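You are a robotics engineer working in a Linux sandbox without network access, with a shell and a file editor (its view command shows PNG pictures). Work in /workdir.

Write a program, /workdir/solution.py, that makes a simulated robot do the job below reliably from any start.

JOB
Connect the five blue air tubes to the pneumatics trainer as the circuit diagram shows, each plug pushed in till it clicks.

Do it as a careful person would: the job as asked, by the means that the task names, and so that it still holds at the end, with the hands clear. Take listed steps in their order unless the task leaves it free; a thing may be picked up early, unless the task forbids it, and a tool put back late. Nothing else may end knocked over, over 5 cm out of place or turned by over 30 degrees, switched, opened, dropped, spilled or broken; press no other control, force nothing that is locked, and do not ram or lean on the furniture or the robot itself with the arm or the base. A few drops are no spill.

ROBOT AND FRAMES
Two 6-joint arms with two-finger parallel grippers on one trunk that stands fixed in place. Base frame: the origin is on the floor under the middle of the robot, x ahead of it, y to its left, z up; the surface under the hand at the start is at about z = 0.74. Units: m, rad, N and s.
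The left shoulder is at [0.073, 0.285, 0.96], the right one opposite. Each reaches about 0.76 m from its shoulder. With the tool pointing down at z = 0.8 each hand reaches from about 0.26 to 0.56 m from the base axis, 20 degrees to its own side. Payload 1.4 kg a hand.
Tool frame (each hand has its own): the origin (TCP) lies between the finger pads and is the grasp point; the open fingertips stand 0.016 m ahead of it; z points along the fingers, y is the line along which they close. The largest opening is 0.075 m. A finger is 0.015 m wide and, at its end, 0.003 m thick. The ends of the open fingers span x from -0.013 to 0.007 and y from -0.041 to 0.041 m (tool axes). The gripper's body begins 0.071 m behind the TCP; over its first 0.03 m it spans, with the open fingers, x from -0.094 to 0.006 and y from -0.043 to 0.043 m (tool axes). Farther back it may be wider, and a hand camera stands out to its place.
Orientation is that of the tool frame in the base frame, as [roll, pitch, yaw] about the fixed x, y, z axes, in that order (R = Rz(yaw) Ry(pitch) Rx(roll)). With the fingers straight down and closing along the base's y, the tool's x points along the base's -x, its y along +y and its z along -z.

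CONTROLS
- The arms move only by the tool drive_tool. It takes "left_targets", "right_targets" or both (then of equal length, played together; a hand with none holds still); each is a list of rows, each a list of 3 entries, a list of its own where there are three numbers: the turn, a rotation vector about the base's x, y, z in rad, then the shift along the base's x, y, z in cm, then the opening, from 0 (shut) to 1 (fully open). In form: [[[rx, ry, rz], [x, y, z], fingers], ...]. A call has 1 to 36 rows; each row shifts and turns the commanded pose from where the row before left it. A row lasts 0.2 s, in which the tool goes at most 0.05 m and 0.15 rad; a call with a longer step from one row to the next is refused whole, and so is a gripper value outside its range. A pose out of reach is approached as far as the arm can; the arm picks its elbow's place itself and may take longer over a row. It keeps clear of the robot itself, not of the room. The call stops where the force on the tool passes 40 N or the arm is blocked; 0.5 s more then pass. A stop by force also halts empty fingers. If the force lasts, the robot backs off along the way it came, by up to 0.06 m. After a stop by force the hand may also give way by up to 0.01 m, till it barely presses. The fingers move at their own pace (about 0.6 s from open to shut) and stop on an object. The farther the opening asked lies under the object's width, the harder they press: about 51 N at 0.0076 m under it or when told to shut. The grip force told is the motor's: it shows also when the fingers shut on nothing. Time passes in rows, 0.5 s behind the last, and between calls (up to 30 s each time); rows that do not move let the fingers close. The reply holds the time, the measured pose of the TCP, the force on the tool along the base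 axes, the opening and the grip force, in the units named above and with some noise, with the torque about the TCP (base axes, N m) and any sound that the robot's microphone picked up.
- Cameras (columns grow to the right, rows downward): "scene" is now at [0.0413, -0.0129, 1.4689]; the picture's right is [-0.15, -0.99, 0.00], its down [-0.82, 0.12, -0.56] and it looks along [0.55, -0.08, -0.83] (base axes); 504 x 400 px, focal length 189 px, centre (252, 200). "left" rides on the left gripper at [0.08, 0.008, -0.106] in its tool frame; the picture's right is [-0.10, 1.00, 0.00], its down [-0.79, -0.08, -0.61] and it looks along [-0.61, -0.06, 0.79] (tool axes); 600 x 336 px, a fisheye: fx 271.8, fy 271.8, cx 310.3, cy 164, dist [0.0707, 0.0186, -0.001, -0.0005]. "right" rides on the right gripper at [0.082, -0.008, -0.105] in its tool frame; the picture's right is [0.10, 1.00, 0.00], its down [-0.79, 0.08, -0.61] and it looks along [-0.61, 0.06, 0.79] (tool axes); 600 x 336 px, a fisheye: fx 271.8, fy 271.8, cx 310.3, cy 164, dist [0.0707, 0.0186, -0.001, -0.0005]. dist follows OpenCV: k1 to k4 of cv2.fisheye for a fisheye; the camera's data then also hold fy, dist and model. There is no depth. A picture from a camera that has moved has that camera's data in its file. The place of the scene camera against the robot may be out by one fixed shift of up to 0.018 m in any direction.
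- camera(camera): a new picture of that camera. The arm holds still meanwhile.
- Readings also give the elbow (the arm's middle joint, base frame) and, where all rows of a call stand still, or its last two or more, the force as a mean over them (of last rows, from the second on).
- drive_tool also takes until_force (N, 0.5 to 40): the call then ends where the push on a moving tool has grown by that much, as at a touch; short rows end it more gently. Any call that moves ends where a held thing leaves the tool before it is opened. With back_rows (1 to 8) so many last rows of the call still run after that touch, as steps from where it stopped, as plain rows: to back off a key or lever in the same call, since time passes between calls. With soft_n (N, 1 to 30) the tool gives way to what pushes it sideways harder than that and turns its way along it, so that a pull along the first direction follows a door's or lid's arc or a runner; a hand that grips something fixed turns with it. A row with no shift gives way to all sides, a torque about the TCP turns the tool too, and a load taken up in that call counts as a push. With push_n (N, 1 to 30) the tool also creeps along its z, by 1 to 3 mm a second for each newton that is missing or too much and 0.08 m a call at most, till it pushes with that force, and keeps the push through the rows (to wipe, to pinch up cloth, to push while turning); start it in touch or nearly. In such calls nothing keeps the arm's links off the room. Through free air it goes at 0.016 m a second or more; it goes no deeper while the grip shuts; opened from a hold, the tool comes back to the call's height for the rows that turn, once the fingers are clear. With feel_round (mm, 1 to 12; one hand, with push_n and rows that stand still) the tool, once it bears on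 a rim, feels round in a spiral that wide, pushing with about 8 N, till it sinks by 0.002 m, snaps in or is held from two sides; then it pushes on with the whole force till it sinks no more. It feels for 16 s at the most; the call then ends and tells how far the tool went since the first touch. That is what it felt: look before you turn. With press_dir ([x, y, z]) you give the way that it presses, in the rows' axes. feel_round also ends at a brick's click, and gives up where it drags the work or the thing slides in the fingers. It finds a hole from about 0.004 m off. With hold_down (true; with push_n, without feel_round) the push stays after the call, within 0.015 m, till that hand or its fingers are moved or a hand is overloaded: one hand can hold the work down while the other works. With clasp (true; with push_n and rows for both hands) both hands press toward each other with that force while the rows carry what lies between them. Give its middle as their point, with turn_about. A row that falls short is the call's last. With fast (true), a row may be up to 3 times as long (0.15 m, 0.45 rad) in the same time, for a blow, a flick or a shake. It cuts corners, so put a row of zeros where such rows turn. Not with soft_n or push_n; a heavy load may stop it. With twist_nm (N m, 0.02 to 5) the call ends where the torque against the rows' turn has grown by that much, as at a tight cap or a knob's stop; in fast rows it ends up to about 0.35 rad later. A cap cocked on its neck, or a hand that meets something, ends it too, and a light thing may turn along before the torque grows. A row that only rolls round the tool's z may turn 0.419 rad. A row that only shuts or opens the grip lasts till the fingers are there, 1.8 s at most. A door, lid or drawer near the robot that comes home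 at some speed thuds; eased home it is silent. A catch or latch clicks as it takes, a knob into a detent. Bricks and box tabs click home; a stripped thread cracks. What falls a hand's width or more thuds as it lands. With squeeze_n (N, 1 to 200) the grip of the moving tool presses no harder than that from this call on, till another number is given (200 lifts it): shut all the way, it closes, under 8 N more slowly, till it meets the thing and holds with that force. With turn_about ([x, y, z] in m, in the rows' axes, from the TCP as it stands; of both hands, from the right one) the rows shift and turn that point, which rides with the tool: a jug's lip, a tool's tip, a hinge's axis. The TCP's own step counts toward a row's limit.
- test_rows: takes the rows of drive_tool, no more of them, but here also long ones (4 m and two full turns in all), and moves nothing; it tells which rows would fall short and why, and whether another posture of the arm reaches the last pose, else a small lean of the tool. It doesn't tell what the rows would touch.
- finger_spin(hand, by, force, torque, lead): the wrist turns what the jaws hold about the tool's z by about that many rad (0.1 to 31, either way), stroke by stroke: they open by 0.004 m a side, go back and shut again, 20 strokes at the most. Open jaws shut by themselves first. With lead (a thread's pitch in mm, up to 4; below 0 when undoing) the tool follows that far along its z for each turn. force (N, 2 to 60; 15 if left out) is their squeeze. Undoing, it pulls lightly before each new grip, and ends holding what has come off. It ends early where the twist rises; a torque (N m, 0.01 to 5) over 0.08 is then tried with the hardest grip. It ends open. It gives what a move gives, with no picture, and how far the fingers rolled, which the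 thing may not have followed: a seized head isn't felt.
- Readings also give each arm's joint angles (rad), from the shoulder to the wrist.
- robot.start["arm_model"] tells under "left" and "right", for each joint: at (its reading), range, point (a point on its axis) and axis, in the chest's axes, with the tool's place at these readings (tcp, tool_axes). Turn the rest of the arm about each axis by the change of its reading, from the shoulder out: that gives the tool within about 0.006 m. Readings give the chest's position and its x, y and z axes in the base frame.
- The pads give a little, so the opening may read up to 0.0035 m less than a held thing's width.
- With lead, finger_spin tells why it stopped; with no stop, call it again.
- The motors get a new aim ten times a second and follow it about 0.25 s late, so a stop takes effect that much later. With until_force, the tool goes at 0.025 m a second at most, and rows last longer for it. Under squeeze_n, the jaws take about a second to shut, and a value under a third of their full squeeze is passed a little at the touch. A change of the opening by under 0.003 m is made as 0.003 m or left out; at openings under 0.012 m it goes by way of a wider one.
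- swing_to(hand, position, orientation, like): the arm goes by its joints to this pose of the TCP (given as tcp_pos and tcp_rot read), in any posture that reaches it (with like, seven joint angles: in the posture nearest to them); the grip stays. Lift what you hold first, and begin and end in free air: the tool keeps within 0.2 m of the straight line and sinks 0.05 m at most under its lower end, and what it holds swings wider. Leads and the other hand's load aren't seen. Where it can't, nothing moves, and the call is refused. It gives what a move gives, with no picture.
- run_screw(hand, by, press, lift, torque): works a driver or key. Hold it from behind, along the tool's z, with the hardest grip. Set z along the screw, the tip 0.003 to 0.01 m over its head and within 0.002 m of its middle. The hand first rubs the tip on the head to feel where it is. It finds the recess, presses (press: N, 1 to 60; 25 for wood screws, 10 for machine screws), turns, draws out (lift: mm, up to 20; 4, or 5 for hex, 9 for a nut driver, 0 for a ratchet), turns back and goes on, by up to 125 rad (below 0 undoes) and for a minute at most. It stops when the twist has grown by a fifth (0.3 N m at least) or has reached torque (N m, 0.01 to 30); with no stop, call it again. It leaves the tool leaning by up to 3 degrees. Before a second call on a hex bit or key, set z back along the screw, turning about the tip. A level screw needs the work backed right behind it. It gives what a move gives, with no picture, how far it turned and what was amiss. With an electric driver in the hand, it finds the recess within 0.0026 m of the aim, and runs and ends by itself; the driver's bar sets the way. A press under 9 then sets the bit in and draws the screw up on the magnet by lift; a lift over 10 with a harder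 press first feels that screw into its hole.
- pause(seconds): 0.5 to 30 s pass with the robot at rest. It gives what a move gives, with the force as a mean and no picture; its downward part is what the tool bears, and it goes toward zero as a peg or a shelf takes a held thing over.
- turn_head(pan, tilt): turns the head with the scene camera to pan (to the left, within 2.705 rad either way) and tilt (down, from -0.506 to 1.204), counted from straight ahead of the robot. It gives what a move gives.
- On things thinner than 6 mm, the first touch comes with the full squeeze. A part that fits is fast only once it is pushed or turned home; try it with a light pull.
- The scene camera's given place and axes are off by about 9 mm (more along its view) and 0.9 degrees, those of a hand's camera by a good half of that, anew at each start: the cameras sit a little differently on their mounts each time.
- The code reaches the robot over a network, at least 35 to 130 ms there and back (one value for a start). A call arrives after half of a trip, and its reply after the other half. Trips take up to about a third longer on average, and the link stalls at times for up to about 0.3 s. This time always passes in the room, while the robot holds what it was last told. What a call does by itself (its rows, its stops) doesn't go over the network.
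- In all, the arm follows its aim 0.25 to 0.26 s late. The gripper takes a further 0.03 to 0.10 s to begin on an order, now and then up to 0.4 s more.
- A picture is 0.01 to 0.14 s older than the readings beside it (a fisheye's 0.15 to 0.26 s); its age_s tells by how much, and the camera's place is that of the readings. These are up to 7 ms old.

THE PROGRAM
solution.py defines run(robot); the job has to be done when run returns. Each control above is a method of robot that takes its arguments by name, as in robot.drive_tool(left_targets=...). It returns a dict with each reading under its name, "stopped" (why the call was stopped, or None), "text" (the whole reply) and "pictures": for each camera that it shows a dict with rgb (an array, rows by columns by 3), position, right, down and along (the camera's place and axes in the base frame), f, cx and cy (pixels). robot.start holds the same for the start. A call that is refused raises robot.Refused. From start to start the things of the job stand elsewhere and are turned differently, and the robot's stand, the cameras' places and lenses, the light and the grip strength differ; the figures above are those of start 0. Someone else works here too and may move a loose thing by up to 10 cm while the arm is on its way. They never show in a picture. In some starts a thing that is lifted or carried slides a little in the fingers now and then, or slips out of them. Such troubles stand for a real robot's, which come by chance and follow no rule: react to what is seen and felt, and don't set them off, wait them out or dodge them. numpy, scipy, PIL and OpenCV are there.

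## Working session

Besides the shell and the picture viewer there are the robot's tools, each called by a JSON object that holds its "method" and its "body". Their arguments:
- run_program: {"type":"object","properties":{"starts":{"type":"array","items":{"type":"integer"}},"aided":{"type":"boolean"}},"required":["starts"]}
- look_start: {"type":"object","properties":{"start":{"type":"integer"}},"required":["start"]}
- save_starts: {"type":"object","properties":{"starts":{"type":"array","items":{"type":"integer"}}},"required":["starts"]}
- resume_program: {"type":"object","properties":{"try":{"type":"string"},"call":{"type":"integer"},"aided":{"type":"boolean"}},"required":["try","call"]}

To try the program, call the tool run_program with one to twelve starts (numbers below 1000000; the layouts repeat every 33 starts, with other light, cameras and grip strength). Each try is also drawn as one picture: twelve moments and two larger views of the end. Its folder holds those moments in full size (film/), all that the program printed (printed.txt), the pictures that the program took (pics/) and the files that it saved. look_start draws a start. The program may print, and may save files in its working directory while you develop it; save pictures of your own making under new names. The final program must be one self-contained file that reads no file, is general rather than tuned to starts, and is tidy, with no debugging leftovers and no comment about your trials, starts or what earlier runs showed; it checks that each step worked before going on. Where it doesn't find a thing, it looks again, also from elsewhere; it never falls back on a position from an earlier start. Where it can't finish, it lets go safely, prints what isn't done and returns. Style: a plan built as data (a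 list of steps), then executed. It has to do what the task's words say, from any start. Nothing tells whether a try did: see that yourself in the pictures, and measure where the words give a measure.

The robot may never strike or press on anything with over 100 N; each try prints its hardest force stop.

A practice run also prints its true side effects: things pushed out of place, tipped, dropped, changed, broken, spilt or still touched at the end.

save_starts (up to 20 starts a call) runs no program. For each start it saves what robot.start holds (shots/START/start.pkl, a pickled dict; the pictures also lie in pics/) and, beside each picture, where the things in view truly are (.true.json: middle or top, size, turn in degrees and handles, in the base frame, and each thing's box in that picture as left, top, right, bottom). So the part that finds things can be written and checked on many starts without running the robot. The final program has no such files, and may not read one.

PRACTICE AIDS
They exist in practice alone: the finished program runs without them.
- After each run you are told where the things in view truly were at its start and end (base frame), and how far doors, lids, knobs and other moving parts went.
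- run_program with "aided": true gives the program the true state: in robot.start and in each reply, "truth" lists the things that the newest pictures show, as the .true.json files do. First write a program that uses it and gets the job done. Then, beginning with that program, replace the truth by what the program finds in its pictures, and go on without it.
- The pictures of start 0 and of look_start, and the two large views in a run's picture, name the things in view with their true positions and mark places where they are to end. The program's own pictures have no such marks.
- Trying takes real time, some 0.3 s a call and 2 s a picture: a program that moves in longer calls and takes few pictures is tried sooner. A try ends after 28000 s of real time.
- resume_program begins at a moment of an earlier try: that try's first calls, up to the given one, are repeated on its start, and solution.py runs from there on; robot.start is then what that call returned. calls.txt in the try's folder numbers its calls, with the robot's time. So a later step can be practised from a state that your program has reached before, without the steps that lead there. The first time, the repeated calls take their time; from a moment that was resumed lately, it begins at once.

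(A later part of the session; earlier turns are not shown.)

```bash
cd /workdir; cat src/2_plugs.py src/3_arm.py src/4_grasp.py
```

```text
# ---------------------------------------------------------------- plugs and tubes

DARK, BRASS, BLUE, SEEN = range(4)
LOOSE, HANGING, RIGID = range(3)
TRACE_STEP, LENGTH_SPREAD = 0.006, 0.004
SINGLE_COST = 25


def gripper_mask(shot, camera_in_tool, gap):
    """Which pixels the hand's own fingers and body leave free."""
    finger = np.array([[0.006, 0, 0.016], [-0.005, 0, 0.016], [-0.024, 0, -0.01], [-0.046, 0, -0.035],
                       [-0.046, 0, -0.07], [0.006, 0, -0.07], [0.006, 0.003, 0.016],
                       [0.006, 0.006, -0.01], [0.006, 0.025, -0.06], [0.006, 0.025, -0.07]])
    body = list(itertools.product([0.006], np.linspace(-0.062, 0.062, 9), [-0.054, -0.12]))
    hidden = np.zeros(shot.rgb.shape[:2], np.uint8)
    for part in ((finger + [0, gap / 2, 0]) * [1, -1, 1], finger + [0, gap / 2, 0], body):
        cv2.fillConvexPoly(hidden, cv2.convexHull(np.int32(shot.pixels(part, camera_in_tool))), 1)
    return cv2.dilate(hidden, np.ones((7, 7), np.uint8)) == 0


def colour_layers(shot, table, free):
    """How dark, brassy and blue each pixel is against the table, and whether it is seen."""
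    probes = plane_grid(table, (-0.28, -0.02), (-0.7, 0.1), 0.01)
    usable = shot.sample(free.astype(np.float32), probes) > 0.99
    samples = shot.sample(shot.rgb, probes[usable]) if usable.sum() > 20 else shot.rgb[free]
    ratio = shot.rgb / (np.median(samples, 0) + 1)
    warmth = (ratio[..., 0] - ratio[..., 2]) / (ratio.mean(-1) + 0.1)
    light = ratio.max(-1)
    around = cv2.morphologyEx(blurred(light, 1.5), cv2.MORPH_CLOSE, np.ones((41, 41), np.uint8))
    dark = (0.85 - light / np.clip(around, 0.55, 1.3)) / 0.5
    layers = np.dstack([dark, (warmth - 0.08) / 0.5, (-warmth - 0.08) / 0.75, free])
    return np.clip(layers, 0, 1).astype(np.float32)


def side_spots(places, radius, colour):
    return [(place, radius, side * np.pi / 2, side, 0, colour) for place in places for side in (-1, 1)]


def arc_spots(place, radius, forward, colour, angles=(-0.7, -0.25, 0.25, 0.7)):
    return [(place, radius, angle, 0, forward, colour) for angle in angles]


# Spots on a plug's colour edges: place along the axis, radius, angle from the side
# that faces the camera, the edge's outward direction (sideways, forward), colour inside.
LYING_EDGES = np.array(side_spots(np.linspace(-0.009, 0.009, 4), PLUG_RADIUS, DARK)
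                       + arc_spots(BODY_END, PLUG_RADIUS, 1, DARK)
                       + arc_spots(COLLAR_END, PLUG_RADIUS, -1, DARK)
                       + side_spots((-0.015, -0.019), COLLAR_RADIUS, BRASS)
                       + arc_spots(COLLAR_END, COLLAR_RADIUS, 1, BRASS)
                       + arc_spots(PLUG_REAR, TUBE_RADIUS, -1, BRASS, (-0.4, 0.4))
                       + side_spots((-0.026, -0.031, -0.036), TUBE_RADIUS, BLUE)
                       + arc_spots(PLUG_REAR, TUBE_RADIUS, 1, BLUE, (-0.4, 0.4)))
HELD_EDGES = np.array(arc_spots(BODY_END, PLUG_RADIUS, 1, DARK, (-0.6, -0.45, -0.3, 0.3, 0.45, 0.6))
                      + arc_spots(COLLAR_END, COLLAR_RADIUS, 1, BRASS, np.linspace(-0.6, 0.6, 6))
                      + side_spots((-0.025,), TUBE_RADIUS, BLUE)
                      + arc_spots(PLUG_REAR, TUBE_RADIUS, 1, BLUE, np.linspace(-0.7, 0.7, 6)))


def edge_contrasts(shot, edges, centres, axes, reach):
    """Contrast and visibility of each edge spot for plugs at the given places.

    The colour is sampled `reach` pixels to either side of the edge.
    """
    place, radius, angle, sideways, forward, colour = edges.T
    sight = centres - shot.frame[:3, 3]
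    width = np.minimum(reach * np.linalg.norm(sight, axis=1) / shot.focal[0], 0.003)
    across = unit(np.cross(axes, sight))
    basis = np.stack([axes, np.cross(axes, across), across, unit(np.cross(sight, across))], axis=1)
    spots = np.column_stack([place, radius * np.cos(angle), radius * np.sin(angle), 0 * place])
    normals = np.column_stack([0 * place, 0 * place, sideways, forward])
    spots, normals = centres[:, None] + spots @ basis, width[:, None, None] * (normals @ basis)
    inner, outer = shot.sample(shot.layers, np.array([spots - normals, spots + normals]))
    seen = inner[..., SEEN] * outer[..., SEEN]
    return (inner - outer)[:, np.arange(len(colour)), colour.astype(int)] * seen, seen


def plug_scores(shots, candidates, reach, edges=LYING_EDGES):
    """How well plugs (x, y, z, yaw, pitch) match in each of their three colours."""
    centres, axes = candidates[:, :3], direction(candidates[:, 3], candidates[:, 4])
    contrast, seen = np.sum([edge_contrasts(shot, edges, centres, axes, reach) for shot in shots], 0)
    groups = np.eye(3)[edges[:, 5].astype(int)]
    return contrast @ groups / np.maximum(seen @ groups, groups.sum(0))


def best_near(merit, start, spread, rounds=9, count=150):
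    """Cross-entropy search; `merit` gets candidates and how far the search has come."""
    random = np.random.default_rng(0)
    mean, covariance = np.array(start, float), np.diag(np.square(spread))
    for stage in np.linspace(0, 1, rounds):
        candidates = np.vstack([mean, random.multivariate_normal(mean, covariance, count)])
        elite = candidates[np.argsort(-merit(candidates, stage))[:count // 8]]
        covariance = 0.2 * covariance + 0.8 * (elite - mean).T @ (elite - mean) / len(elite)
        mean = elite.mean(0)
    return mean


@dataclass(eq=False)
class Plug:
    centre: np.ndarray
    yaw: float
    pitch: float
    score: float = 0.0

    @property
    def axis(self):
        return direction(self.yaw, self.pitch)

    @property
    def frame(self):
        """x along the plug, y level."""
        return pose(self.centre, rotation(self.yaw * Z_AXIS) @ rotation(-self.pitch * Y_AXIS))

    def at(self, places):
        return self.centre + np.multiply.outer(places, self.axis)


def fit_plug(shots, plug, table_z):
    """The plug's place refined by the pictures; lying flat on the table is a little preferred."""
    def merit(candidates, stage):
        lowest = candidates[:, 2] - 0.012 * abs(np.sin(candidates[:, 4])) - table_z - PLUG_RADIUS
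        return (plug_scores(shots, candidates, 2.6 - 1.4 * stage) @ [0.5, 0.3, 0.2]
                - 3 * abs(lowest) - 0.05 * abs(candidates[:, 4]))

    best = best_near(merit, np.r_[plug.centre, plug.yaw, plug.pitch], [0.003, 0.003, 0.003, 0.12, 0.12])
    return Plug(best[:3], wrapped(best[3]), best[4], plug_scores(shots, best[None], 1.8).min())


def fit_held_plug(shot, expected, weights):
    """The plug between the fingers: it can only have slid or tipped in their plane.

    A picture hardly shows moves along its line of sight, so these are kept small.
    Returns the plug's frame and the scores of its three colours.
    """
    yaw, pitch = np.arctan2(expected[1, 0], expected[0, 0]), np.arcsin(expected[2, 0])
    sight = unit(expected[:3, 3] - shot.frame[:3, 3]) @ expected[:3, [0, 2]]

    def placed(moves):
        centres = expected[:3, 3] + moves[:, :2] @ expected[:3, [0, 2]].T
        return np.column_stack([centres, np.full(len(moves), yaw), pitch + moves[:, 2]])

    def merit(moves, stage):
        surprise = np.log1p(np.square(moves / [0.002, 0.002, 0.06]).sum(1)) + (moves[:, :2] @ sight / 0.004) ** 2
        return plug_scores([shot], placed(moves), 5 - 3.5 * stage, HELD_EDGES) @ weights - 0.03 * surprise

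    move = best_near(merit, np.zeros(3), [0.004, 0.004, 0.15], count=400)
    return (expected @ pose([move[0], 0, move[1]], rotation(-move[2] * Y_AXIS)),
            plug_scores([shot], placed(move[None]), 2.5, HELD_EDGES)[0])


def seat_of(calibration, port):
    """A plug as it sits in a port."""
    return Plug(apply(calibration.trainer, PORTS[port] + SEATED * X_AXIS), calibration.values[3], 0.0)


def has_come_out(shots, seat):
    """Whether the pictures show the seat empty, or its plug standing out."""
    offsets = np.array(list(itertools.product(np.arange(-0.012, 0.0031, 0.0005), np.arange(-2, 3) * 0.001, [0])))
    candidates = np.c_[apply(seat.frame, offsets), np.tile([seat.yaw, 0], (len(offsets), 1))]
    scores = plug_scores(shots, candidates, 2.0) @ [0.3, 0.4, 0.3]
    views = sum(shot.sample(shot.layers, seat.at(COLLAR))[SEEN] for shot in shots)
    if views > 1.5 and (scores.max() < 0.35 or offsets[scores.argmax(), 0] < -0.003): debug("SEAT", seat.centre[1], -offsets[scores.argmax()] * 1e3, scores.max(), views)
    return views > 1.5 and (scores.max() < 0.16 or (scores.max() > 0.45 and offsets[scores.argmax(), 0] < -0.0045))


def find_plugs(shots, table, known=()):
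    """All plugs on or a little over the table, found by their brass collars."""
    table_z, guesses = table[2, 3], []
    heights, yaws = (grid.ravel() for grid in np.meshgrid(
        table_z + np.array([0.006, 0.011, 0.017, 0.024, 0.032, 0.042]), np.radians(np.arange(0, 360, 12))))
    for shot in shots:
        origin = shot.frame[:3, 3]
        brass, blue = (blurred(shot.layers[..., colour] * shot.layers[..., SEEN], 2) for colour in (BRASS, BLUE))
        near_blue = cv2.dilate(blue, np.ones((25, 25), np.uint8)) > 0.25
        for ray in shot.rays(peaks(brass - blurred(brass, 6), (brass > 0.2) & near_blue, 9)[:40]):
            collars = origin + np.outer((heights + 0.003 - origin[2]) / min(ray[2], -0.05), ray)
            if -0.42 < apply(inverse(table), collars[0])[0] < 0.08:
                candidates = np.column_stack([collars + 0.017 * direction(yaws) - 0.003 * Z_AXIS, yaws, 0 * yaws])
                scores = plug_scores(shots, candidates, 3.0)
                scores = scores.min(1) + scores.mean(1) - 3 * (heights - heights.min())
                best = candidates[scores.argmax()]
                guesses.append((Plug(best[:3], best[3], 0.0, scores.max()), origin, ray))
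    plugs = list(known)
    for guess, origin, ray in sorted(guesses, key=lambda guess: -guess[0].score):
        collars = np.reshape([plug.at(COLLAR) for plug in plugs], (-1, 3))
        if guess.score > 0.25 and (np.linalg.norm(np.cross(collars - origin, ray), axis=1) > 0.008).all():
            plug = fit_plug(shots, guess, table_z)
            least = 0.3 if apply(inverse(table), plug.centre)[0] < 0 else 0.45
            if plug.score > least and (np.linalg.norm(collars - plug.at(COLLAR), axis=1) > 0.008).all():
                plugs.append(plug)
    return plugs[len(known):]


class TubeMap:
    """For each cell of the space over the table, how surely a tube passes through it."""

    CELL = np.array([0.002, 0.002, 0.003])

    def __init__(self, shots, table):
        self.corner = table[:3, 3] + [-0.40, -0.85, TUBE_RADIUS]
        self.shape = np.array([225, 550, 44])
        self.layers = [(shot, np.dstack([blurred(shot.layers[..., BLUE], 1.0), shot.layers[..., SEEN]]))
                       for shot in shots]
        self.cells = np.full(self.shape, np.nan, np.float32)

    def at(self, points):
        """Values from 0 to 1; a place that no picture shows is given 0.5."""
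        index = np.round((points - self.corner) / self.CELL).astype(int)
        inside = ((index >= 0) & (index < self.shape)).all(-1)
        flat = np.ravel_multi_index(np.moveaxis(index, -1, 0), self.shape, mode="clip")
        new = np.unique(flat[np.isnan(self.cells.flat[flat])])
        if len(new):
            self.cells.flat[new] = self.measure(
                self.corner + np.column_stack(np.unravel_index(new, self.shape)) * self.CELL)
        return self.cells.flat[flat] * inside

    def measure(self, points):
        blue, seen = np.moveaxis([shot.sample(layers, points) for shot, layers in self.layers], -1, 0)
        return np.exp(((seen * np.log(blue + 0.1)).sum(0) + 0.3 * np.log(0.5)) / (seen.sum(0) + 0.3)) / 1.1


def follow_tube(tube_map, start, ends, beam=1200):
    """Cheapest smooth blue curves of a tube's length from one plug: {other plug: (cost, points)}.

    Under the key None is the curve that stays on blue the longest, wherever it ends.
    """
    step = TRACE_STEP
    turns, rises = np.array(list(itertools.product([0, -0.08, 0.08, -0.18, 0.18, -0.34, 0.34], [0, -0.12, 0.12]))
                            + list(itertools.product([0, -0.2, 0.2], [-0.28, 0.28]))).T
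    places, costs = start.at([PLUG_REAR]), np.zeros(1)
    yaws, pitches, bends = np.array([start.yaw + np.pi]), np.array([-start.pitch]), np.zeros(1)
    floor, history, found = tube_map.corner[2], [], {}

    def path(index):
        points = []
        for earlier, links in history[::-1]:
            points.append(earlier[index])
            index = links[index]
        return np.array([start.at(PLUG_REAR)] + points[::-1])

    for count in range(1, int((TUBE_LENGTH + 0.02) / step)):
        parents = np.repeat(np.arange(len(costs)), len(turns))
        turn, rise = np.tile(turns, len(costs)), np.tile(rises, len(costs))
        yaws, pitches = yaws[parents] + turn, pitches[parents] + rise
        places = places[parents] + step * direction(yaws, pitches)
        costs = (costs[parents] + 3 * turn ** 2 + 6 * (turn - bends[parents]) ** 2 + 5 * rise ** 2
                 + 2 * abs(places[:, 2] - floor) - np.log(tube_map.at(places) + 0.05))
        bends = 0.6 * bends[parents] + 0.4 * turn
        order = np.argsort(costs)[:6 * beam]
        order = order[costs[order] < costs[order[0]] + 25]
        cells = np.column_stack([places[order] / [0.0025, 0.0025, 0.004], yaws[order] / 0.12, pitches[order] / 0.2])
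        keys = np.round(cells).astype(np.int64) @ 1000 ** np.arange(5)
        keep = order[np.sort(np.unique(keys, return_index=True)[1])[:beam]]
        places, costs, yaws, pitches, bends = (values[keep] for values in (places, costs, yaws, pitches, bends))
        history.append((places, parents[keep]))
        if count >= 8 and costs[0] - 0.65 * count < found.get(None, (np.inf,))[0]:
            found[None] = (costs[0] - 0.65 * count, path(0))
        for end in ends if count * step > TUBE_LENGTH - 0.03 else ():
            gap = end.at(PLUG_REAR) - places
            ahead = gap @ end.axis
            askew = wrapped(yaws + np.pi * (np.cos(pitches) < 0) - end.yaw)
            total = (costs + 0.3 * (TUBE_LENGTH / step - count) + ((gap ** 2).sum(1) - ahead ** 2) / 0.003 ** 2
                     + (askew / 0.25) ** 2 + 100 * (abs(ahead) > step)
                     + ((count * step + ahead - TUBE_LENGTH) / LENGTH_SPREAD) ** 2)
            best = total.argmin()
            if total[best] < min(costs[best] + 50, found.get(end, (np.inf,))[0]):
                found[end] = (total[best], path(best))
    return found


def cheapest_matching(plugs, costs):
    """Total cost and pairs of the best matching; a plug may stay single at a price."""
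    if not plugs:
        return 0.0, []
    first, *rest = plugs
    total, pairs = cheapest_matching(rest, costs)
    choices = [(total + SINGLE_COST, pairs)]
    for other in rest:
        if (first, other) in costs:
            total, pairs = cheapest_matching([plug for plug in rest if plug is not other], costs)
            choices.append((total + costs[first, other], pairs + [(first, other)]))
< truncated lines 281-372 >
...an2(y, x)

    def obstacles(self, plug, whole_tube=False):
        """Balls (x, y, z, radius, kind) of everything but a plug and its half, or all, of the tube."""
        balls = [np.zeros((0, 5))]
        for other in self.plugs:
            is_partner = other is self.partner.get(plug)
            if other is plug or (is_partner and whole_tube):
                continue
            is_loose = other in self.loose
            hangs = not is_loose and self.partner.get(other) not in self.loose
            balls.append([[*centre, PLUG_RADIUS, LOOSE if is_loose else RIGID]
                          for centre in other.at(np.linspace(-0.017, 0.013, 7))])
            balls.append([[*centre, TUBE_RADIUS, HANGING if hangs else LOOSE]
                          for centre in self.curve(other)[:26 if is_partner else 36]])
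        return np.vstack(balls)

# ---------------------------------------------------------------- the arms

class Arm:
    """One arm: keeps track of its commanded pose and moves it in true coordinates."""

    STIFFNESS = np.array([80, 80, 80, 11, 10, 10])
    FRICTION_MISS = np.repeat([0.004, 0.02], 3)
    MAX_ROWS = 36

    def __init__(self, robot, side):
        self.robot, self.side = robot, side
        self.sign = 1 if side == "left" else -1
        chest = pose(robot.start["chest position"], orthonormal(robot.start["chest axes"]).T)
        self.chain = Chain(robot.start["arm_model"][side], chest)
        self.calibration = None
        self.play = np.zeros(6)
        self.aim_off = np.zeros(3)
        self.opening = 1.0
        self.clicks = self.pops = 0
        self._note(robot.start)
        self.command = self.read
        self.camera_in_tool = inverse(self.read) @ Camera(robot.start["pictures"][side]).read_frame

    def _note(self, reply):
        roll, pitch, yaw = reply[f"{self.side}_tcp_rot"]
        turn = rotation(yaw * Z_AXIS) @ rotation(pitch * Y_AXIS) @ rotation(roll * X_AXIS)
        self.read = pose(reply[f"{self.side}_tcp_pos"], turn)
        self.angles = np.array(reply[f"{self.side}_joint angles"])[self.chain.live]
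        self.gap = reply[f"{self.side}_opening"]
        self.clock = reply["clock"]
        self._listen(reply)

    def _listen(self, reply):
        """A plug snaps as it goes home, and pops as it is pulled out."""
        self.clicks += "snap" in reply.get("text", "")
        self.pops += "pop" in reply.get("text", "")

    def _bend(self, angles):
        if self.calibration is None:
            return np.eye(4)
        return self.calibration.bend(self.side, self.chain.posture(angles), self.play)

    @property
    def true(self):
        return self._bend(self.angles) @ self.read

    @property
    def holds_plug(self):
        return self.opening == 0 and 0.008 < self.gap < 0.0125

    def to_read(self, target):
        """The reading at which the tool truly has the given pose."""
        read = target
        for _ in range(3):
            read = inverse(self._bend(self.chain.solve(read)[0])) @ target
        return read

    def room(self, target, elbow=0.3):
        """Least distance of a joint from its limits at a true pose; below 0 out of reach.

        The elbow counts as at its limit when it is bent by the given angle.
        """
        angles, error = self.chain.solve(inverse(self._bend(self.chain.solve(target)[0])) @ target)
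        low, high = self.chain.limits.T
        margins = np.minimum(angles - np.r_[low[:2], elbow, low[3:]], high - angles)
        return margins.min() if error < 5e-4 else -1 - error

    def glide(self, *commands, stride=0.045, rest=0, ease=False):
        """Straight moves through commanded poses, then rows at rest; tells whether all ran."""
        poses = [self.command]
        for command in commands:
            start, step = poses[-1], difference(poses[-1], command)
            count = int(max(np.linalg.norm(step[:3]) / stride, np.linalg.norm(step[3:]) / 0.145)) + 1
            poses += [advanced(start, step * (k + 1) / count) for k in range(count)]
        if ease:
            poses[-1:] = [advanced(poses[-2], share * difference(*poses[-2:])) for share in (0.6, 0.9, 1)]
        poses += poses[-1:] * rest
        steps = [difference(start, end) for start, end in zip(poses, poses[1:])]
        rows = [[step[3:].tolist(), (100 * step[:3]).tolist(), self.opening] for step in steps]
        for first in range(0, len(rows), self.MAX_ROWS):
            batch = rows[first:first + self.MAX_ROWS]
            reply = self.robot.drive_tool(**{f"{self.side}_targets": batch})
            self._note(reply)
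            if reply["stopped"] or "out of reach" in reply["text"]:
                debug("stopped", self.side, reply["stopped"])
                self.command = self.read
                return False
            self.command = poses[first + len(batch)]
        return True

    def travel(self, *targets, stride=0.035):
        """Move through true poses in free air and come to rest gently.

        A miss beyond what friction explains means that the command is not where it is thought to be.
        """
        reads = [self.to_read(target) for target in targets]
        for _ in range(5):
            if self.glide(*reads, stride=stride, rest=1, ease=True):
                miss = difference(reads[-1], self.read)
                excess = miss - np.clip(miss, -self.FRICTION_MISS, self.FRICTION_MISS)
                self.command = advanced(self.command, 0.7 * excess)
                if (abs(excess) < self.FRICTION_MISS).all():
                    return
                debug("resync", miss * 1e3)
            reads = reads[-1:]
        raise Trouble(f"the {self.side} hand does not get where it should")

    def carry(self, *targets):
        """Move what the hand holds in short stages, and no farther once it is lost or caught."""
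        for target in targets:
            start, step = self.command, difference(self.command, self.to_read(target))
            count = int(max(np.linalg.norm(step[:3]) / 0.032, np.linalg.norm(step[3:]) / 0.28)) + 1
            for stage in range(1, count + 1):
                if not self.glide(advanced(start, step * stage / count), stride=0.017) or self.gap < 0.002:
                    raise Trouble("the fingers have lost their hold")
                debug("  lag", (self.command - self.read)[:3, 3] * 1e3)
                if np.linalg.norm((self.command - self.read)[:3, 3]) > 0.02:
                    raise Trouble("the tube is caught")

    def approach(self, target, way, tolerance, tries=4):
        """Come to a true pose along the vector `way`, again if the tool ends off that line.

        The joints stick, so each try is aimed off by a part of the errors so far.
        """
        read, along = self.to_read(target), unit(way)
        for _ in range(tries):
            aim = shifted(read, self.aim_off)
            self.glide(shifted(aim, -way), stride=0.01)
            self.glide(aim, stride=0.004, rest=1)
            error = (read - self.read)[:3, 3]
            debug("  approach", error * 1e3)
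            self.aim_off = np.clip(self.aim_off + 0.5 * error, -0.004, 0.004)
            if np.linalg.norm(np.cross(error, along)) < tolerance:
                return

    def press(self, read, point, along, forces):
        """Press with a point of the tool by aiming the soft joints past a read pose.

        The force runs through the given values, as fast as the rows allow; tells whether all ran.
        """
        angles = self.chain.solve(read)[0]
        give = along @ self.chain.jacobian(angles, apply(read, point))[:3] / self.STIFFNESS
        base = inverse(self.chain.forward(angles)[0]) @ read

        def aim(force):
            return shifted(self.chain.forward(angles + force * give)[0] @ base, self.aim_off)

        step = difference(aim(0), aim(1))
        per_row = min(0.046 / np.linalg.norm(step[:3]), 0.14 / np.linalg.norm(step[3:]))
        ramps = [np.linspace(start, end, int(abs(end - start) / per_row) + 2)[1:]
                 for start, end in zip(forces, forces[1:])]
        return self.glide(*map(aim, np.concatenate([forces[:1], *ramps])), stride=0.049)

    def grip(self, width):
        self.opening = float(width / FULL_OPENING)
        self.glide(rest=2)

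    def look(self, wanted, holding=False):
        """A picture of the hand camera, placed by the landmarks that it shows."""
        reply = self.robot.camera(camera=self.side)
        self._listen(reply)
        picture = reply["pictures"][self.side]
        shot = Shot(picture)
        shot.sighting = Sighting(self.side, Camera(picture), self.chain.posture(self.angles))
        self.calibration.learn(shot, wanted)
        self.play = self.calibration.play(shot.sighting)
        free = gripper_mask(shot, self.camera_in_tool @ self.calibration.mount(self.side), self.gap)
        shot.layers = colour_layers(shot, self.calibration.table, free)
        if holding:
            shot.layers[..., SEEN] = 1
        return shot

    def rise(self):
        """Straight up until the hand is clear of the trainer."""
        if self.true[2, 3] < TABLE_HEIGHT + 0.1:
            self.glide(shifted(self.read, (TABLE_HEIGHT + 0.12 - self.true[2, 3]) * Z_AXIS), stride=0.03)

    def park(self):
        self.rise()
        self.travel(hand_pose([0.27, 0.42 * self.sign, 1.0], 0.0))


# ---------------------------------------------------------------- grasps

@dataclass
class Grasp:
    """A way to take a plug: the hand's tilt against it, the place along it, the opening.

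    The plug then goes into `port`, or the hand moves through the poses of `way` to drag the plug `dragged`.
    """
    arm: Arm
    plug: Plug
    tilt: float = 0.45
    place: float = -0.01
    gap: float = 0.03
    cost: float = 0.0
    port: int = None
    way: list = None
    dragged: Plug = None

    @property
    def hand(self):
        """The tool's pose, with the fingertips level with the plug's underside."""
        lowest = 0.016 * np.cos(self.tilt) + 0.0055 * np.sin(self.tilt)
        return self.plug.frame @ hand_pose([self.place, 0, lowest - PLUG_RADIUS], self.tilt)

    def hindrance(self, obstacles, table):
        """How deep the fingers, on their way down, would come into other things."""
        hand = self.hand
        x, y, z = apply(inverse(hand), obstacles[:, :3]).T
        radius, kind = obstacles[:, 3:].T
        thickness = np.interp(z, *FINGER_THICKNESS)
        beside = np.max([np.interp(z, *FINGER_FRONT) - x, x - 0.0055, z - 0.016], 0) - radius
        outside = abs(y) - self.gap / 2 - radius
        struck = np.maximum(beside, outside - np.where(kind == RIGID, thickness, 0.003))
        brushed = np.maximum(beside, outside - thickness)
        overhang = apply(inverse(table) @ hand, HAND_OUTLINE)[:, 1].max() - SIDE_ROOM
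        return (max(0.003 - min(struck.min(initial=1), to_trainer(hand, self.gap, table)), 0)
                + 0.15 * max(0.003 - brushed.min(initial=1), 0) + 0.2 * max(overhang, 0))


def to_trainer(hand, gap, table):
    """How far the fingers keep from the trainer; below 0 they meet it."""
    z = np.linspace(-0.06, 0.016, 12)
    outline = [np.c_[front, side * (gap / 2 + np.interp(z, *FINGER_THICKNESS)), z]
               for front in (np.interp(z, *FINGER_FRONT), 0 * z + 0.0055) for side in np.linspace(-1, 1, 5)]
    x, y, z = apply(inverse(table) @ hand, np.vstack(outline)).T[..., None]
    front, top, width = TRAINER_BOXES.T
    return np.max([front - x, z - top, abs(y) - width], 0).min()


def best_grasp(arm, plug, obstacles, table, tilts, places=(-0.010, -0.006, -0.014)):
    """The least hindered grasp; `tilts` gives the extra cost of each tilt that may be used."""
    grasps = []
    for tilt, extra in tilts.items():
        room = arm.room(Grasp(arm, plug, tilt).hand)
        if room > 0.02:
            for place, gap in itertools.product(places, (0.03, 0.024, 0.019)):
                grasp = Grasp(arm, plug, tilt, place, gap)
                depth = grasp.hindrance(obstacles, table)
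                grasp.cost = (400 * depth + 1000 * max(depth - 0.005, 0) + extra + 2 * max(0.15 - room, 0)
                              + 40 * abs(place - places[0]) + 20 * (0.03 - gap))
                grasps.append(grasp)
    return min(grasps, key=lambda grasp: grasp.cost, default=None)


def crowding(plug, obstacles, table):
    """How badly a plug would lie that is expected somewhere near the given place."""
    return 150 * Grasp(None, plug, gap=0.045).hindrance(obstacles, table)


def drag_cost(start, end, obstacles, table):
    """The cost of moving shut fingers over the table: the way, how far they push hanging tubes, what they meet."""
    fixed = obstacles[obstacles[:, 4] != LOOSE]
    way = np.linspace(start[:2, 3], end[:2, 3], 20)
    gaps = np.linalg.norm(way[:, None] - fixed[:, :2], axis=-1) - fixed[:, 3] - 0.01
    touching = np.maximum.accumulate((gaps < 0).any(1))
    length = np.linalg.norm(way[-1] - way[0])
    pushed = length * touching.mean()
    meets = (gaps[:, fixed[:, 4] == RIGID] < 0.005).any() or to_trainer(end, 0.0, table) < 0
    return 3 * length + 30 * pushed + 200 * max(pushed - 0.035, 0) + 20 * meets


class TipSearch:
    """Where the held plug's tip truly is against where it is thought to be, as weighted guesses.

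    The camera leaves most doubt along its line of sight; each touch at the port narrows it.
    """

    MOUTH_RADIUS, FACE_RADIUS = 0.0025, 0.008
    MOUTH_DEPTH, FACE_DEPTH, WALL_DEPTH = 0.0039, 0.002, 0.013

    def __init__(self, sight, count=6000):
        random = np.random.default_rng(0)

        def scatter(usual, rare):
            spread = np.where(random.random((count, 1)) < 0.8, usual, rare)
            return spread * random.normal(size=spread.shape)

        self.errors = scatter([0.0012], [0.005]) * sight + scatter([0.0009] * 3, [0.0025] * 3)
        self.weights = np.full(count, 1 / count)

    def _radii(self, tip):
        return np.linalg.norm((tip + self.errors)[:, 1:], axis=1)

    def _weigh(self, likelihood):
        self.weights = self.weights * likelihood / (self.weights @ likelihood)

    def chance(self, tip):
        """That the tip, thought to be at this place, is in the port's mouth."""
        return self.weights @ (self._radii(tip) < self.MOUTH_RADIUS)

    def best_aim(self):
        aims = -self.errors[np.random.default_rng(0).choice(len(self.weights), 150, p=self.weights)]
        near = self.weights * (self._radii(max(aims, key=self.chance)) < self.MOUTH_RADIUS)
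        return -near @ self.errors / near.sum()

    def touched(self, tip):
        radii = self._radii(tip)
        depths = np.select([radii < self.MOUTH_RADIUS, radii < self.FACE_RADIUS],
                           [self.MOUTH_DEPTH, self.FACE_DEPTH], self.WALL_DEPTH)
        self._weigh(np.exp(-0.5 * ((tip[0] + self.errors[:, 0] - depths) / 0.0007) ** 2) + 0.003)

    def missed(self, tip):
        self._weigh(np.where(self._radii(tip) < self.MOUTH_RADIUS, 0.08, 1))
```

View /workdir/runs/057_start1417/film.png

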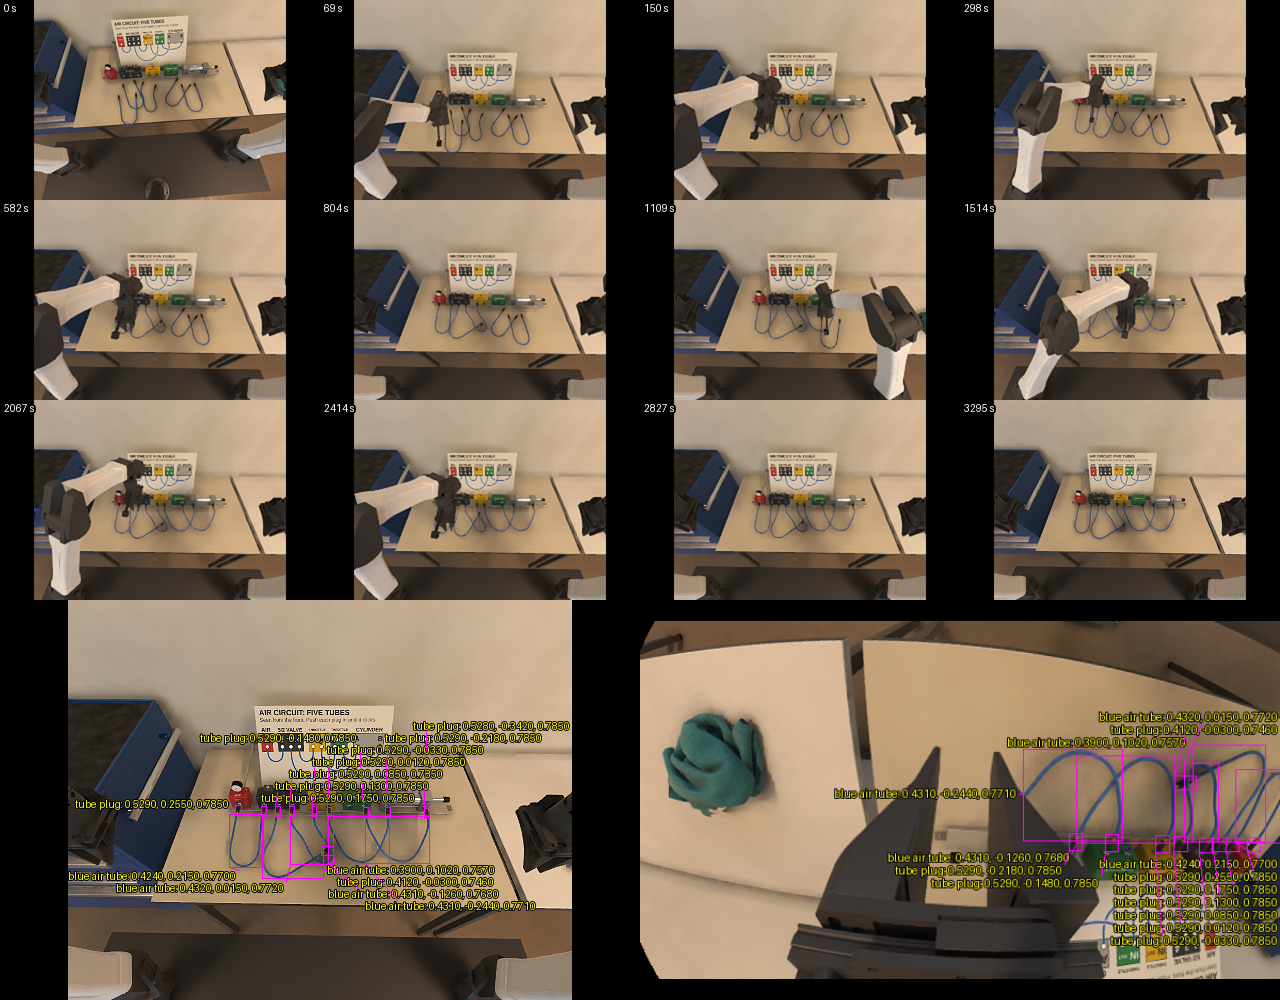

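```bash
cd /workdir; cat sp.py; R=057_start1417; ls runs/$R/pics/*.png | sed 's/.*\///; s/.png//' | sort -n | tail -n +4 > /tmp/a; grep camera runs/$R/calls.txt | cut -d' ' -f1-3 | paste -d: /tmp/a - | sed -n 40,150p | tr '\n' ' '; sed -n 275,375p src/2_plugs.py
```

```text
import sys,lib,cv2,glob,numpy as np
from PIL import Image
ims=[]
for c in sys.argv[2:]:
    f=glob.glob(f'runs/{sys.argv[1]}/pics/{int(c):03d}_*.png')[0]; im=np.ascontiguousarray(np.array(Image.open(f).convert('RGB'))[::-1,::-1])
    cv2.putText(im,f.split('/')[-1][:-4],(5,20),0,0.6,(255,255,0),2); ims.append(im)
lib.save('a',lib.grid(ims,3 if len(ims)>4 else 2),1 if len(ims)>4 else 1.3)
181_left:154 195.2 s 183_left:156 197.3 s 186_left:158 203.1 s 199_left:170 215.4 s 204_left:175 220.2 s 215_left:185 233.4 s 217_left:187 235.6 s 219_left:189 237.9 s 222_left:191 239.9 s 224_left:193 247.3 s 239_left:207 262.7 s 241_left:209 265.0 s 244_left:211 267.3 s 246_left:213 269.3 s 248_left:215 275.2 s 260_left:226 286.6 s 265_left:231 291.4 s 278_left:243 306.6 s 280_left:245 308.8 s 282_left:247 311.2 s 284_left:249 313.3 s 288_right:252 324.8 s 290_right:254 327.3 s 293_right:256 332.8 s 309_left:271 354.5 s 311_left:273 356.7 s 313_left:275 359.1 s 315_left:277 361.2 s 319_right:280 371.6 s 321_right:282 374.2 s 323_right:284 377.4 s 342_left:302 402.9 s 344_left:304 405.1 s 346_left:306 407.5 s 348_left:308 409.6 s 352_right:311 421.1 s 354_right:313 423.5 s 356_right:315 426.9 s 375_left:333 452.5 s 377_left:335 454.7 s 379_left:337 457.1 s 381_left:339 459.3 s 385_right:342 471.1 s 387_right:344 473.4 s 389_right:346 478.6 s 404_left:360 499.5 s 406_left:362 501.7 s 408_left:364 504.1 s 410_left:366 506.2 s 412_left:368 514.0 s 426_left:381 529.0 s 428_left:383 531.2 s 430_left:385 533.6 s 432_left:387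 535.8 s 435_right:390 547.5 s 437_right:392 549.9 s 440_right:394 553.0 s 459_left:413 580.2 s 462_left:415 582.5 s 464_left:417 585.0 s 466_left:419 587.1 s 468_left:421 594.2 s 482_left:435 610.0 s 484_left:437 612.1 s 487_left:439 614.5 s 489_left:441 616.7 s 492_right:444 628.6 s 494_right:446 631.0 s 496_right:448 636.7 s 512_left:463 658.8 s 514_left:465 661.0 s 516_left:467 663.4 s 518_left:469 665.6 s 521_right:472 677.0 s 523_right:474 679.4 s 526_right:476 682.7 s 544_left:494 708.4 s 546_left:496 710.5 s 548_left:498 712.9 s 550_left:500 715.1 s 554_right:503 727.5 s 556_right:505 729.4 s 558_right:507 734.4 s 575_left:524 758.4 s 577_left:526 760.6 s 580_left:528 763.0 s 582_left:530 765.2 s 585_right:533 777.7 s 587_right:535 779.9 s 589_right:537 785.5 s 605_left:552 807.4 s 607_left:554 809.6 s 609_left:556 812.0 s 611_left:558 814.1 s 613_left:560 821.5 s 626_left:573 836.8 s 628_left:575 839.1 s 630_left:577 841.5 s 632_left:579 843.6 s 635_left:581 851.9 s 650_left:596 870.6 s 652_left:598 872.9 s 654_left:600 875.3 s 656_left:602 877.6 s 659_right:605 889.9 s 661_right:607 892.3 s 663_right:609 895.6 s 685_left:630 926.0 s 687_left:632 928.3 s 689_left:634 930.7 s 691_left:636 932.9 s     total, pairs = cheapest_matching(rest, costs)
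    choices = [(total + SINGLE_COST, pairs)]
    for other in rest:
        if (first, other) in costs:
            total, pairs = cheapest_matching([plug for plug in rest if plug is not other], costs)
            choices.append((total + costs[first, other], pairs + [(first, other)]))
    return min(choices, key=lambda choice: choice[0])


class Scene:
    """The plugs and tubes that a few pictures show, and which plugs belong together."""

    def __init__(self, shots, calibration, seated, joined):
        self.shots, self.table = shots, calibration.table
        self.seated = {port: seat_of(calibration, port) for port in seated}
        self.loose = find_plugs(shots, self.table, list(self.seated.values()))
        self.plugs = self.loose + list(self.seated.values())
        self.partner = {self.seated[a]: self.seated[b] for pair in joined for a, b in (pair, pair[::-1])}
        self.open_ends = [plug for plug in self.plugs if plug not in self.partner]
        tube_map = TubeMap(shots, self.table)
        self.traces = {}
        for plug in self.plugs:
            ends = [self.partner[plug]] if plug in self.partner else self.open_ends
            self.traces[plug] = follow_tube(tube_map, plug, [end for end in ends if end is not plug])
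        costs = {pair: self.link_cost(*pair) for pair in itertools.permutations(self.open_ends, 2)}
        self.costs = {pair: cost for pair, cost in costs.items() if cost < 2 * SINGLE_COST}
        self.total, pairs = cheapest_matching(self.open_ends, self.costs)
        single = tuple(plug for plug in self.open_ends if not any(plug in pair for pair in pairs))
        if len(self.plugs) == len(PORTS) and len(single) == 2 and self.within_reach(*single):
            pairs.append(single)
        self.partner.update(pairs + [pair[::-1] for pair in pairs])

    def within_reach(self, one, other):
        """Whether one tube could join two plugs of which one at least is loose."""
        apart = np.linalg.norm(one.at(PLUG_REAR) - other.at(PLUG_REAR))
        return apart < TUBE_LENGTH and (one in self.loose or other in self.loose)

    def is_unused(self, plug):
        """Whether a loose plug's other end is surely in no port."""
        if plug in self.partner:
            return self.partner[plug] in self.loose
        return not any(self.within_reach(plug, seat) for seat in self.seated.values() if seat not in self.partner)

    def link_cost(self, one, other):
        """How unlikely two plugs are the ends of one tube; a part of it may be hidden."""
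        found = [self.traces[a][b][0] for a, b in ((one, other), (other, one)) if b in self.traces[a]]
        costs = [np.mean(found) + 4 * (2 - len(found))] if found else [np.inf]
        apart = np.linalg.norm(one.centre - other.centre)
        if apart < 0.15 and one in self.loose and other in self.loose and not found:
            costs.append(40 + 50 * abs(apart - TUBE_SPAN) + 3 * abs(wrapped(one.yaw - other.yaw)))
        count = round(TUBE_LENGTH / TRACE_STEP)
        first, second = (self.traces[plug][None][1][:count] for plug in (one, other))
        overlap = max(len(first) + len(second) - count, 1)
        unseen = TRACE_STEP * (count + overlap - len(first) - len(second))
        if np.linalg.norm(first[-overlap:] - second[-overlap:][::-1], axis=1).mean() < unseen + 0.045:
            costs.append(42 + 20 * unseen)
        return min(costs)

    def certainty(self, plug):
        """How much dearer the best matching is in which this plug has another partner or none."""
        link = {plug, self.partner.get(plug)}
        others = {pair: cost for pair, cost in self.costs.items() if set(pair) != link}
        return cheapest_matching(self.open_ends, others)[0] - self.total

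    def curve(self, plug):
        """The tube from a plug on, to its end if that was found."""
        traces = self.traces[plug]
        return traces.get(self.partner.get(plug), traces[None])[1]

    def is_left_end(self, plug):
        """Whether the tube's bow runs to the right, seen from behind the plug."""
        if plug in self.partner and self.partner[plug] not in self.traces[plug]:
            return apply(inverse(plug.frame), self.partner[plug].centre)[1] < 0
        steps = np.diff(self.curve(plug), axis=0)
        return wrapped(np.diff(np.arctan2(steps[:, 1], steps[:, 0]))).sum() > 0

    def pinning(self, curve):
        """How hard a tube's start is to lift: very under a seated end, a little under a hanging bow."""
        worst = 0.0
        for seat in self.seated.values():
            is_joined = self.partner.get(seat) in self.seated.values()
            tube = np.vstack([seat.at([0.0, COLLAR_END]), self.curve(seat)[:32 if is_joined else 11]])
            x, y, z = np.moveaxis(tube - curve[:25, None], -1, 0)
            crossings = (np.hypot(x, y) < 0.006) & (z > 0.004)
            worst = max(worst, 4.0 * crossings[:12, :13].any(), 0.5 * crossings.any())
        return worst

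    def handles(self, plug, near, far):
        """Places to hold a plug's tube between two lengths of it, as made-up plugs.

        Each comes with its length, and the yaw in which the tube runs on from there.
        """
        curve = self.curve(plug)
        for k in range(round(near / TRACE_STEP), min(len(curve) - 2, round(far / TRACE_STEP)), 3):
            x, y, _ = curve[k + 2] - curve[k - 2]
            centre = np.r_[curve[k, :2], max(curve[k, 2] - 0.004, self.table[2, 3] + PLUG_RADIUS - 0.001)]
            for way in (1, -1):
                yield Plug(centre, np.arctan2(way * y, way * x), 0.0), k * TRACE_STEP, np.arctan2(y, x)

    def obstacles(self, plug, whole_tube=False):
        """Balls (x, y, z, radius, kind) of everything but a plug and its half, or all, of the tube."""
```

```bash
cd /workdir; export OMP_NUM_THREADS=1; python3 sp.py 057_start1417 217 224 241 248 260 280 290 293 311 321 323 344; cp v/a.png v/b.png;  python3 sp.py 057_start1417 278 280 282 284; cp v/a.png v/c.png; python3 sp.py 057_start1417 375 377 379 381
```

```text
(no output)
```

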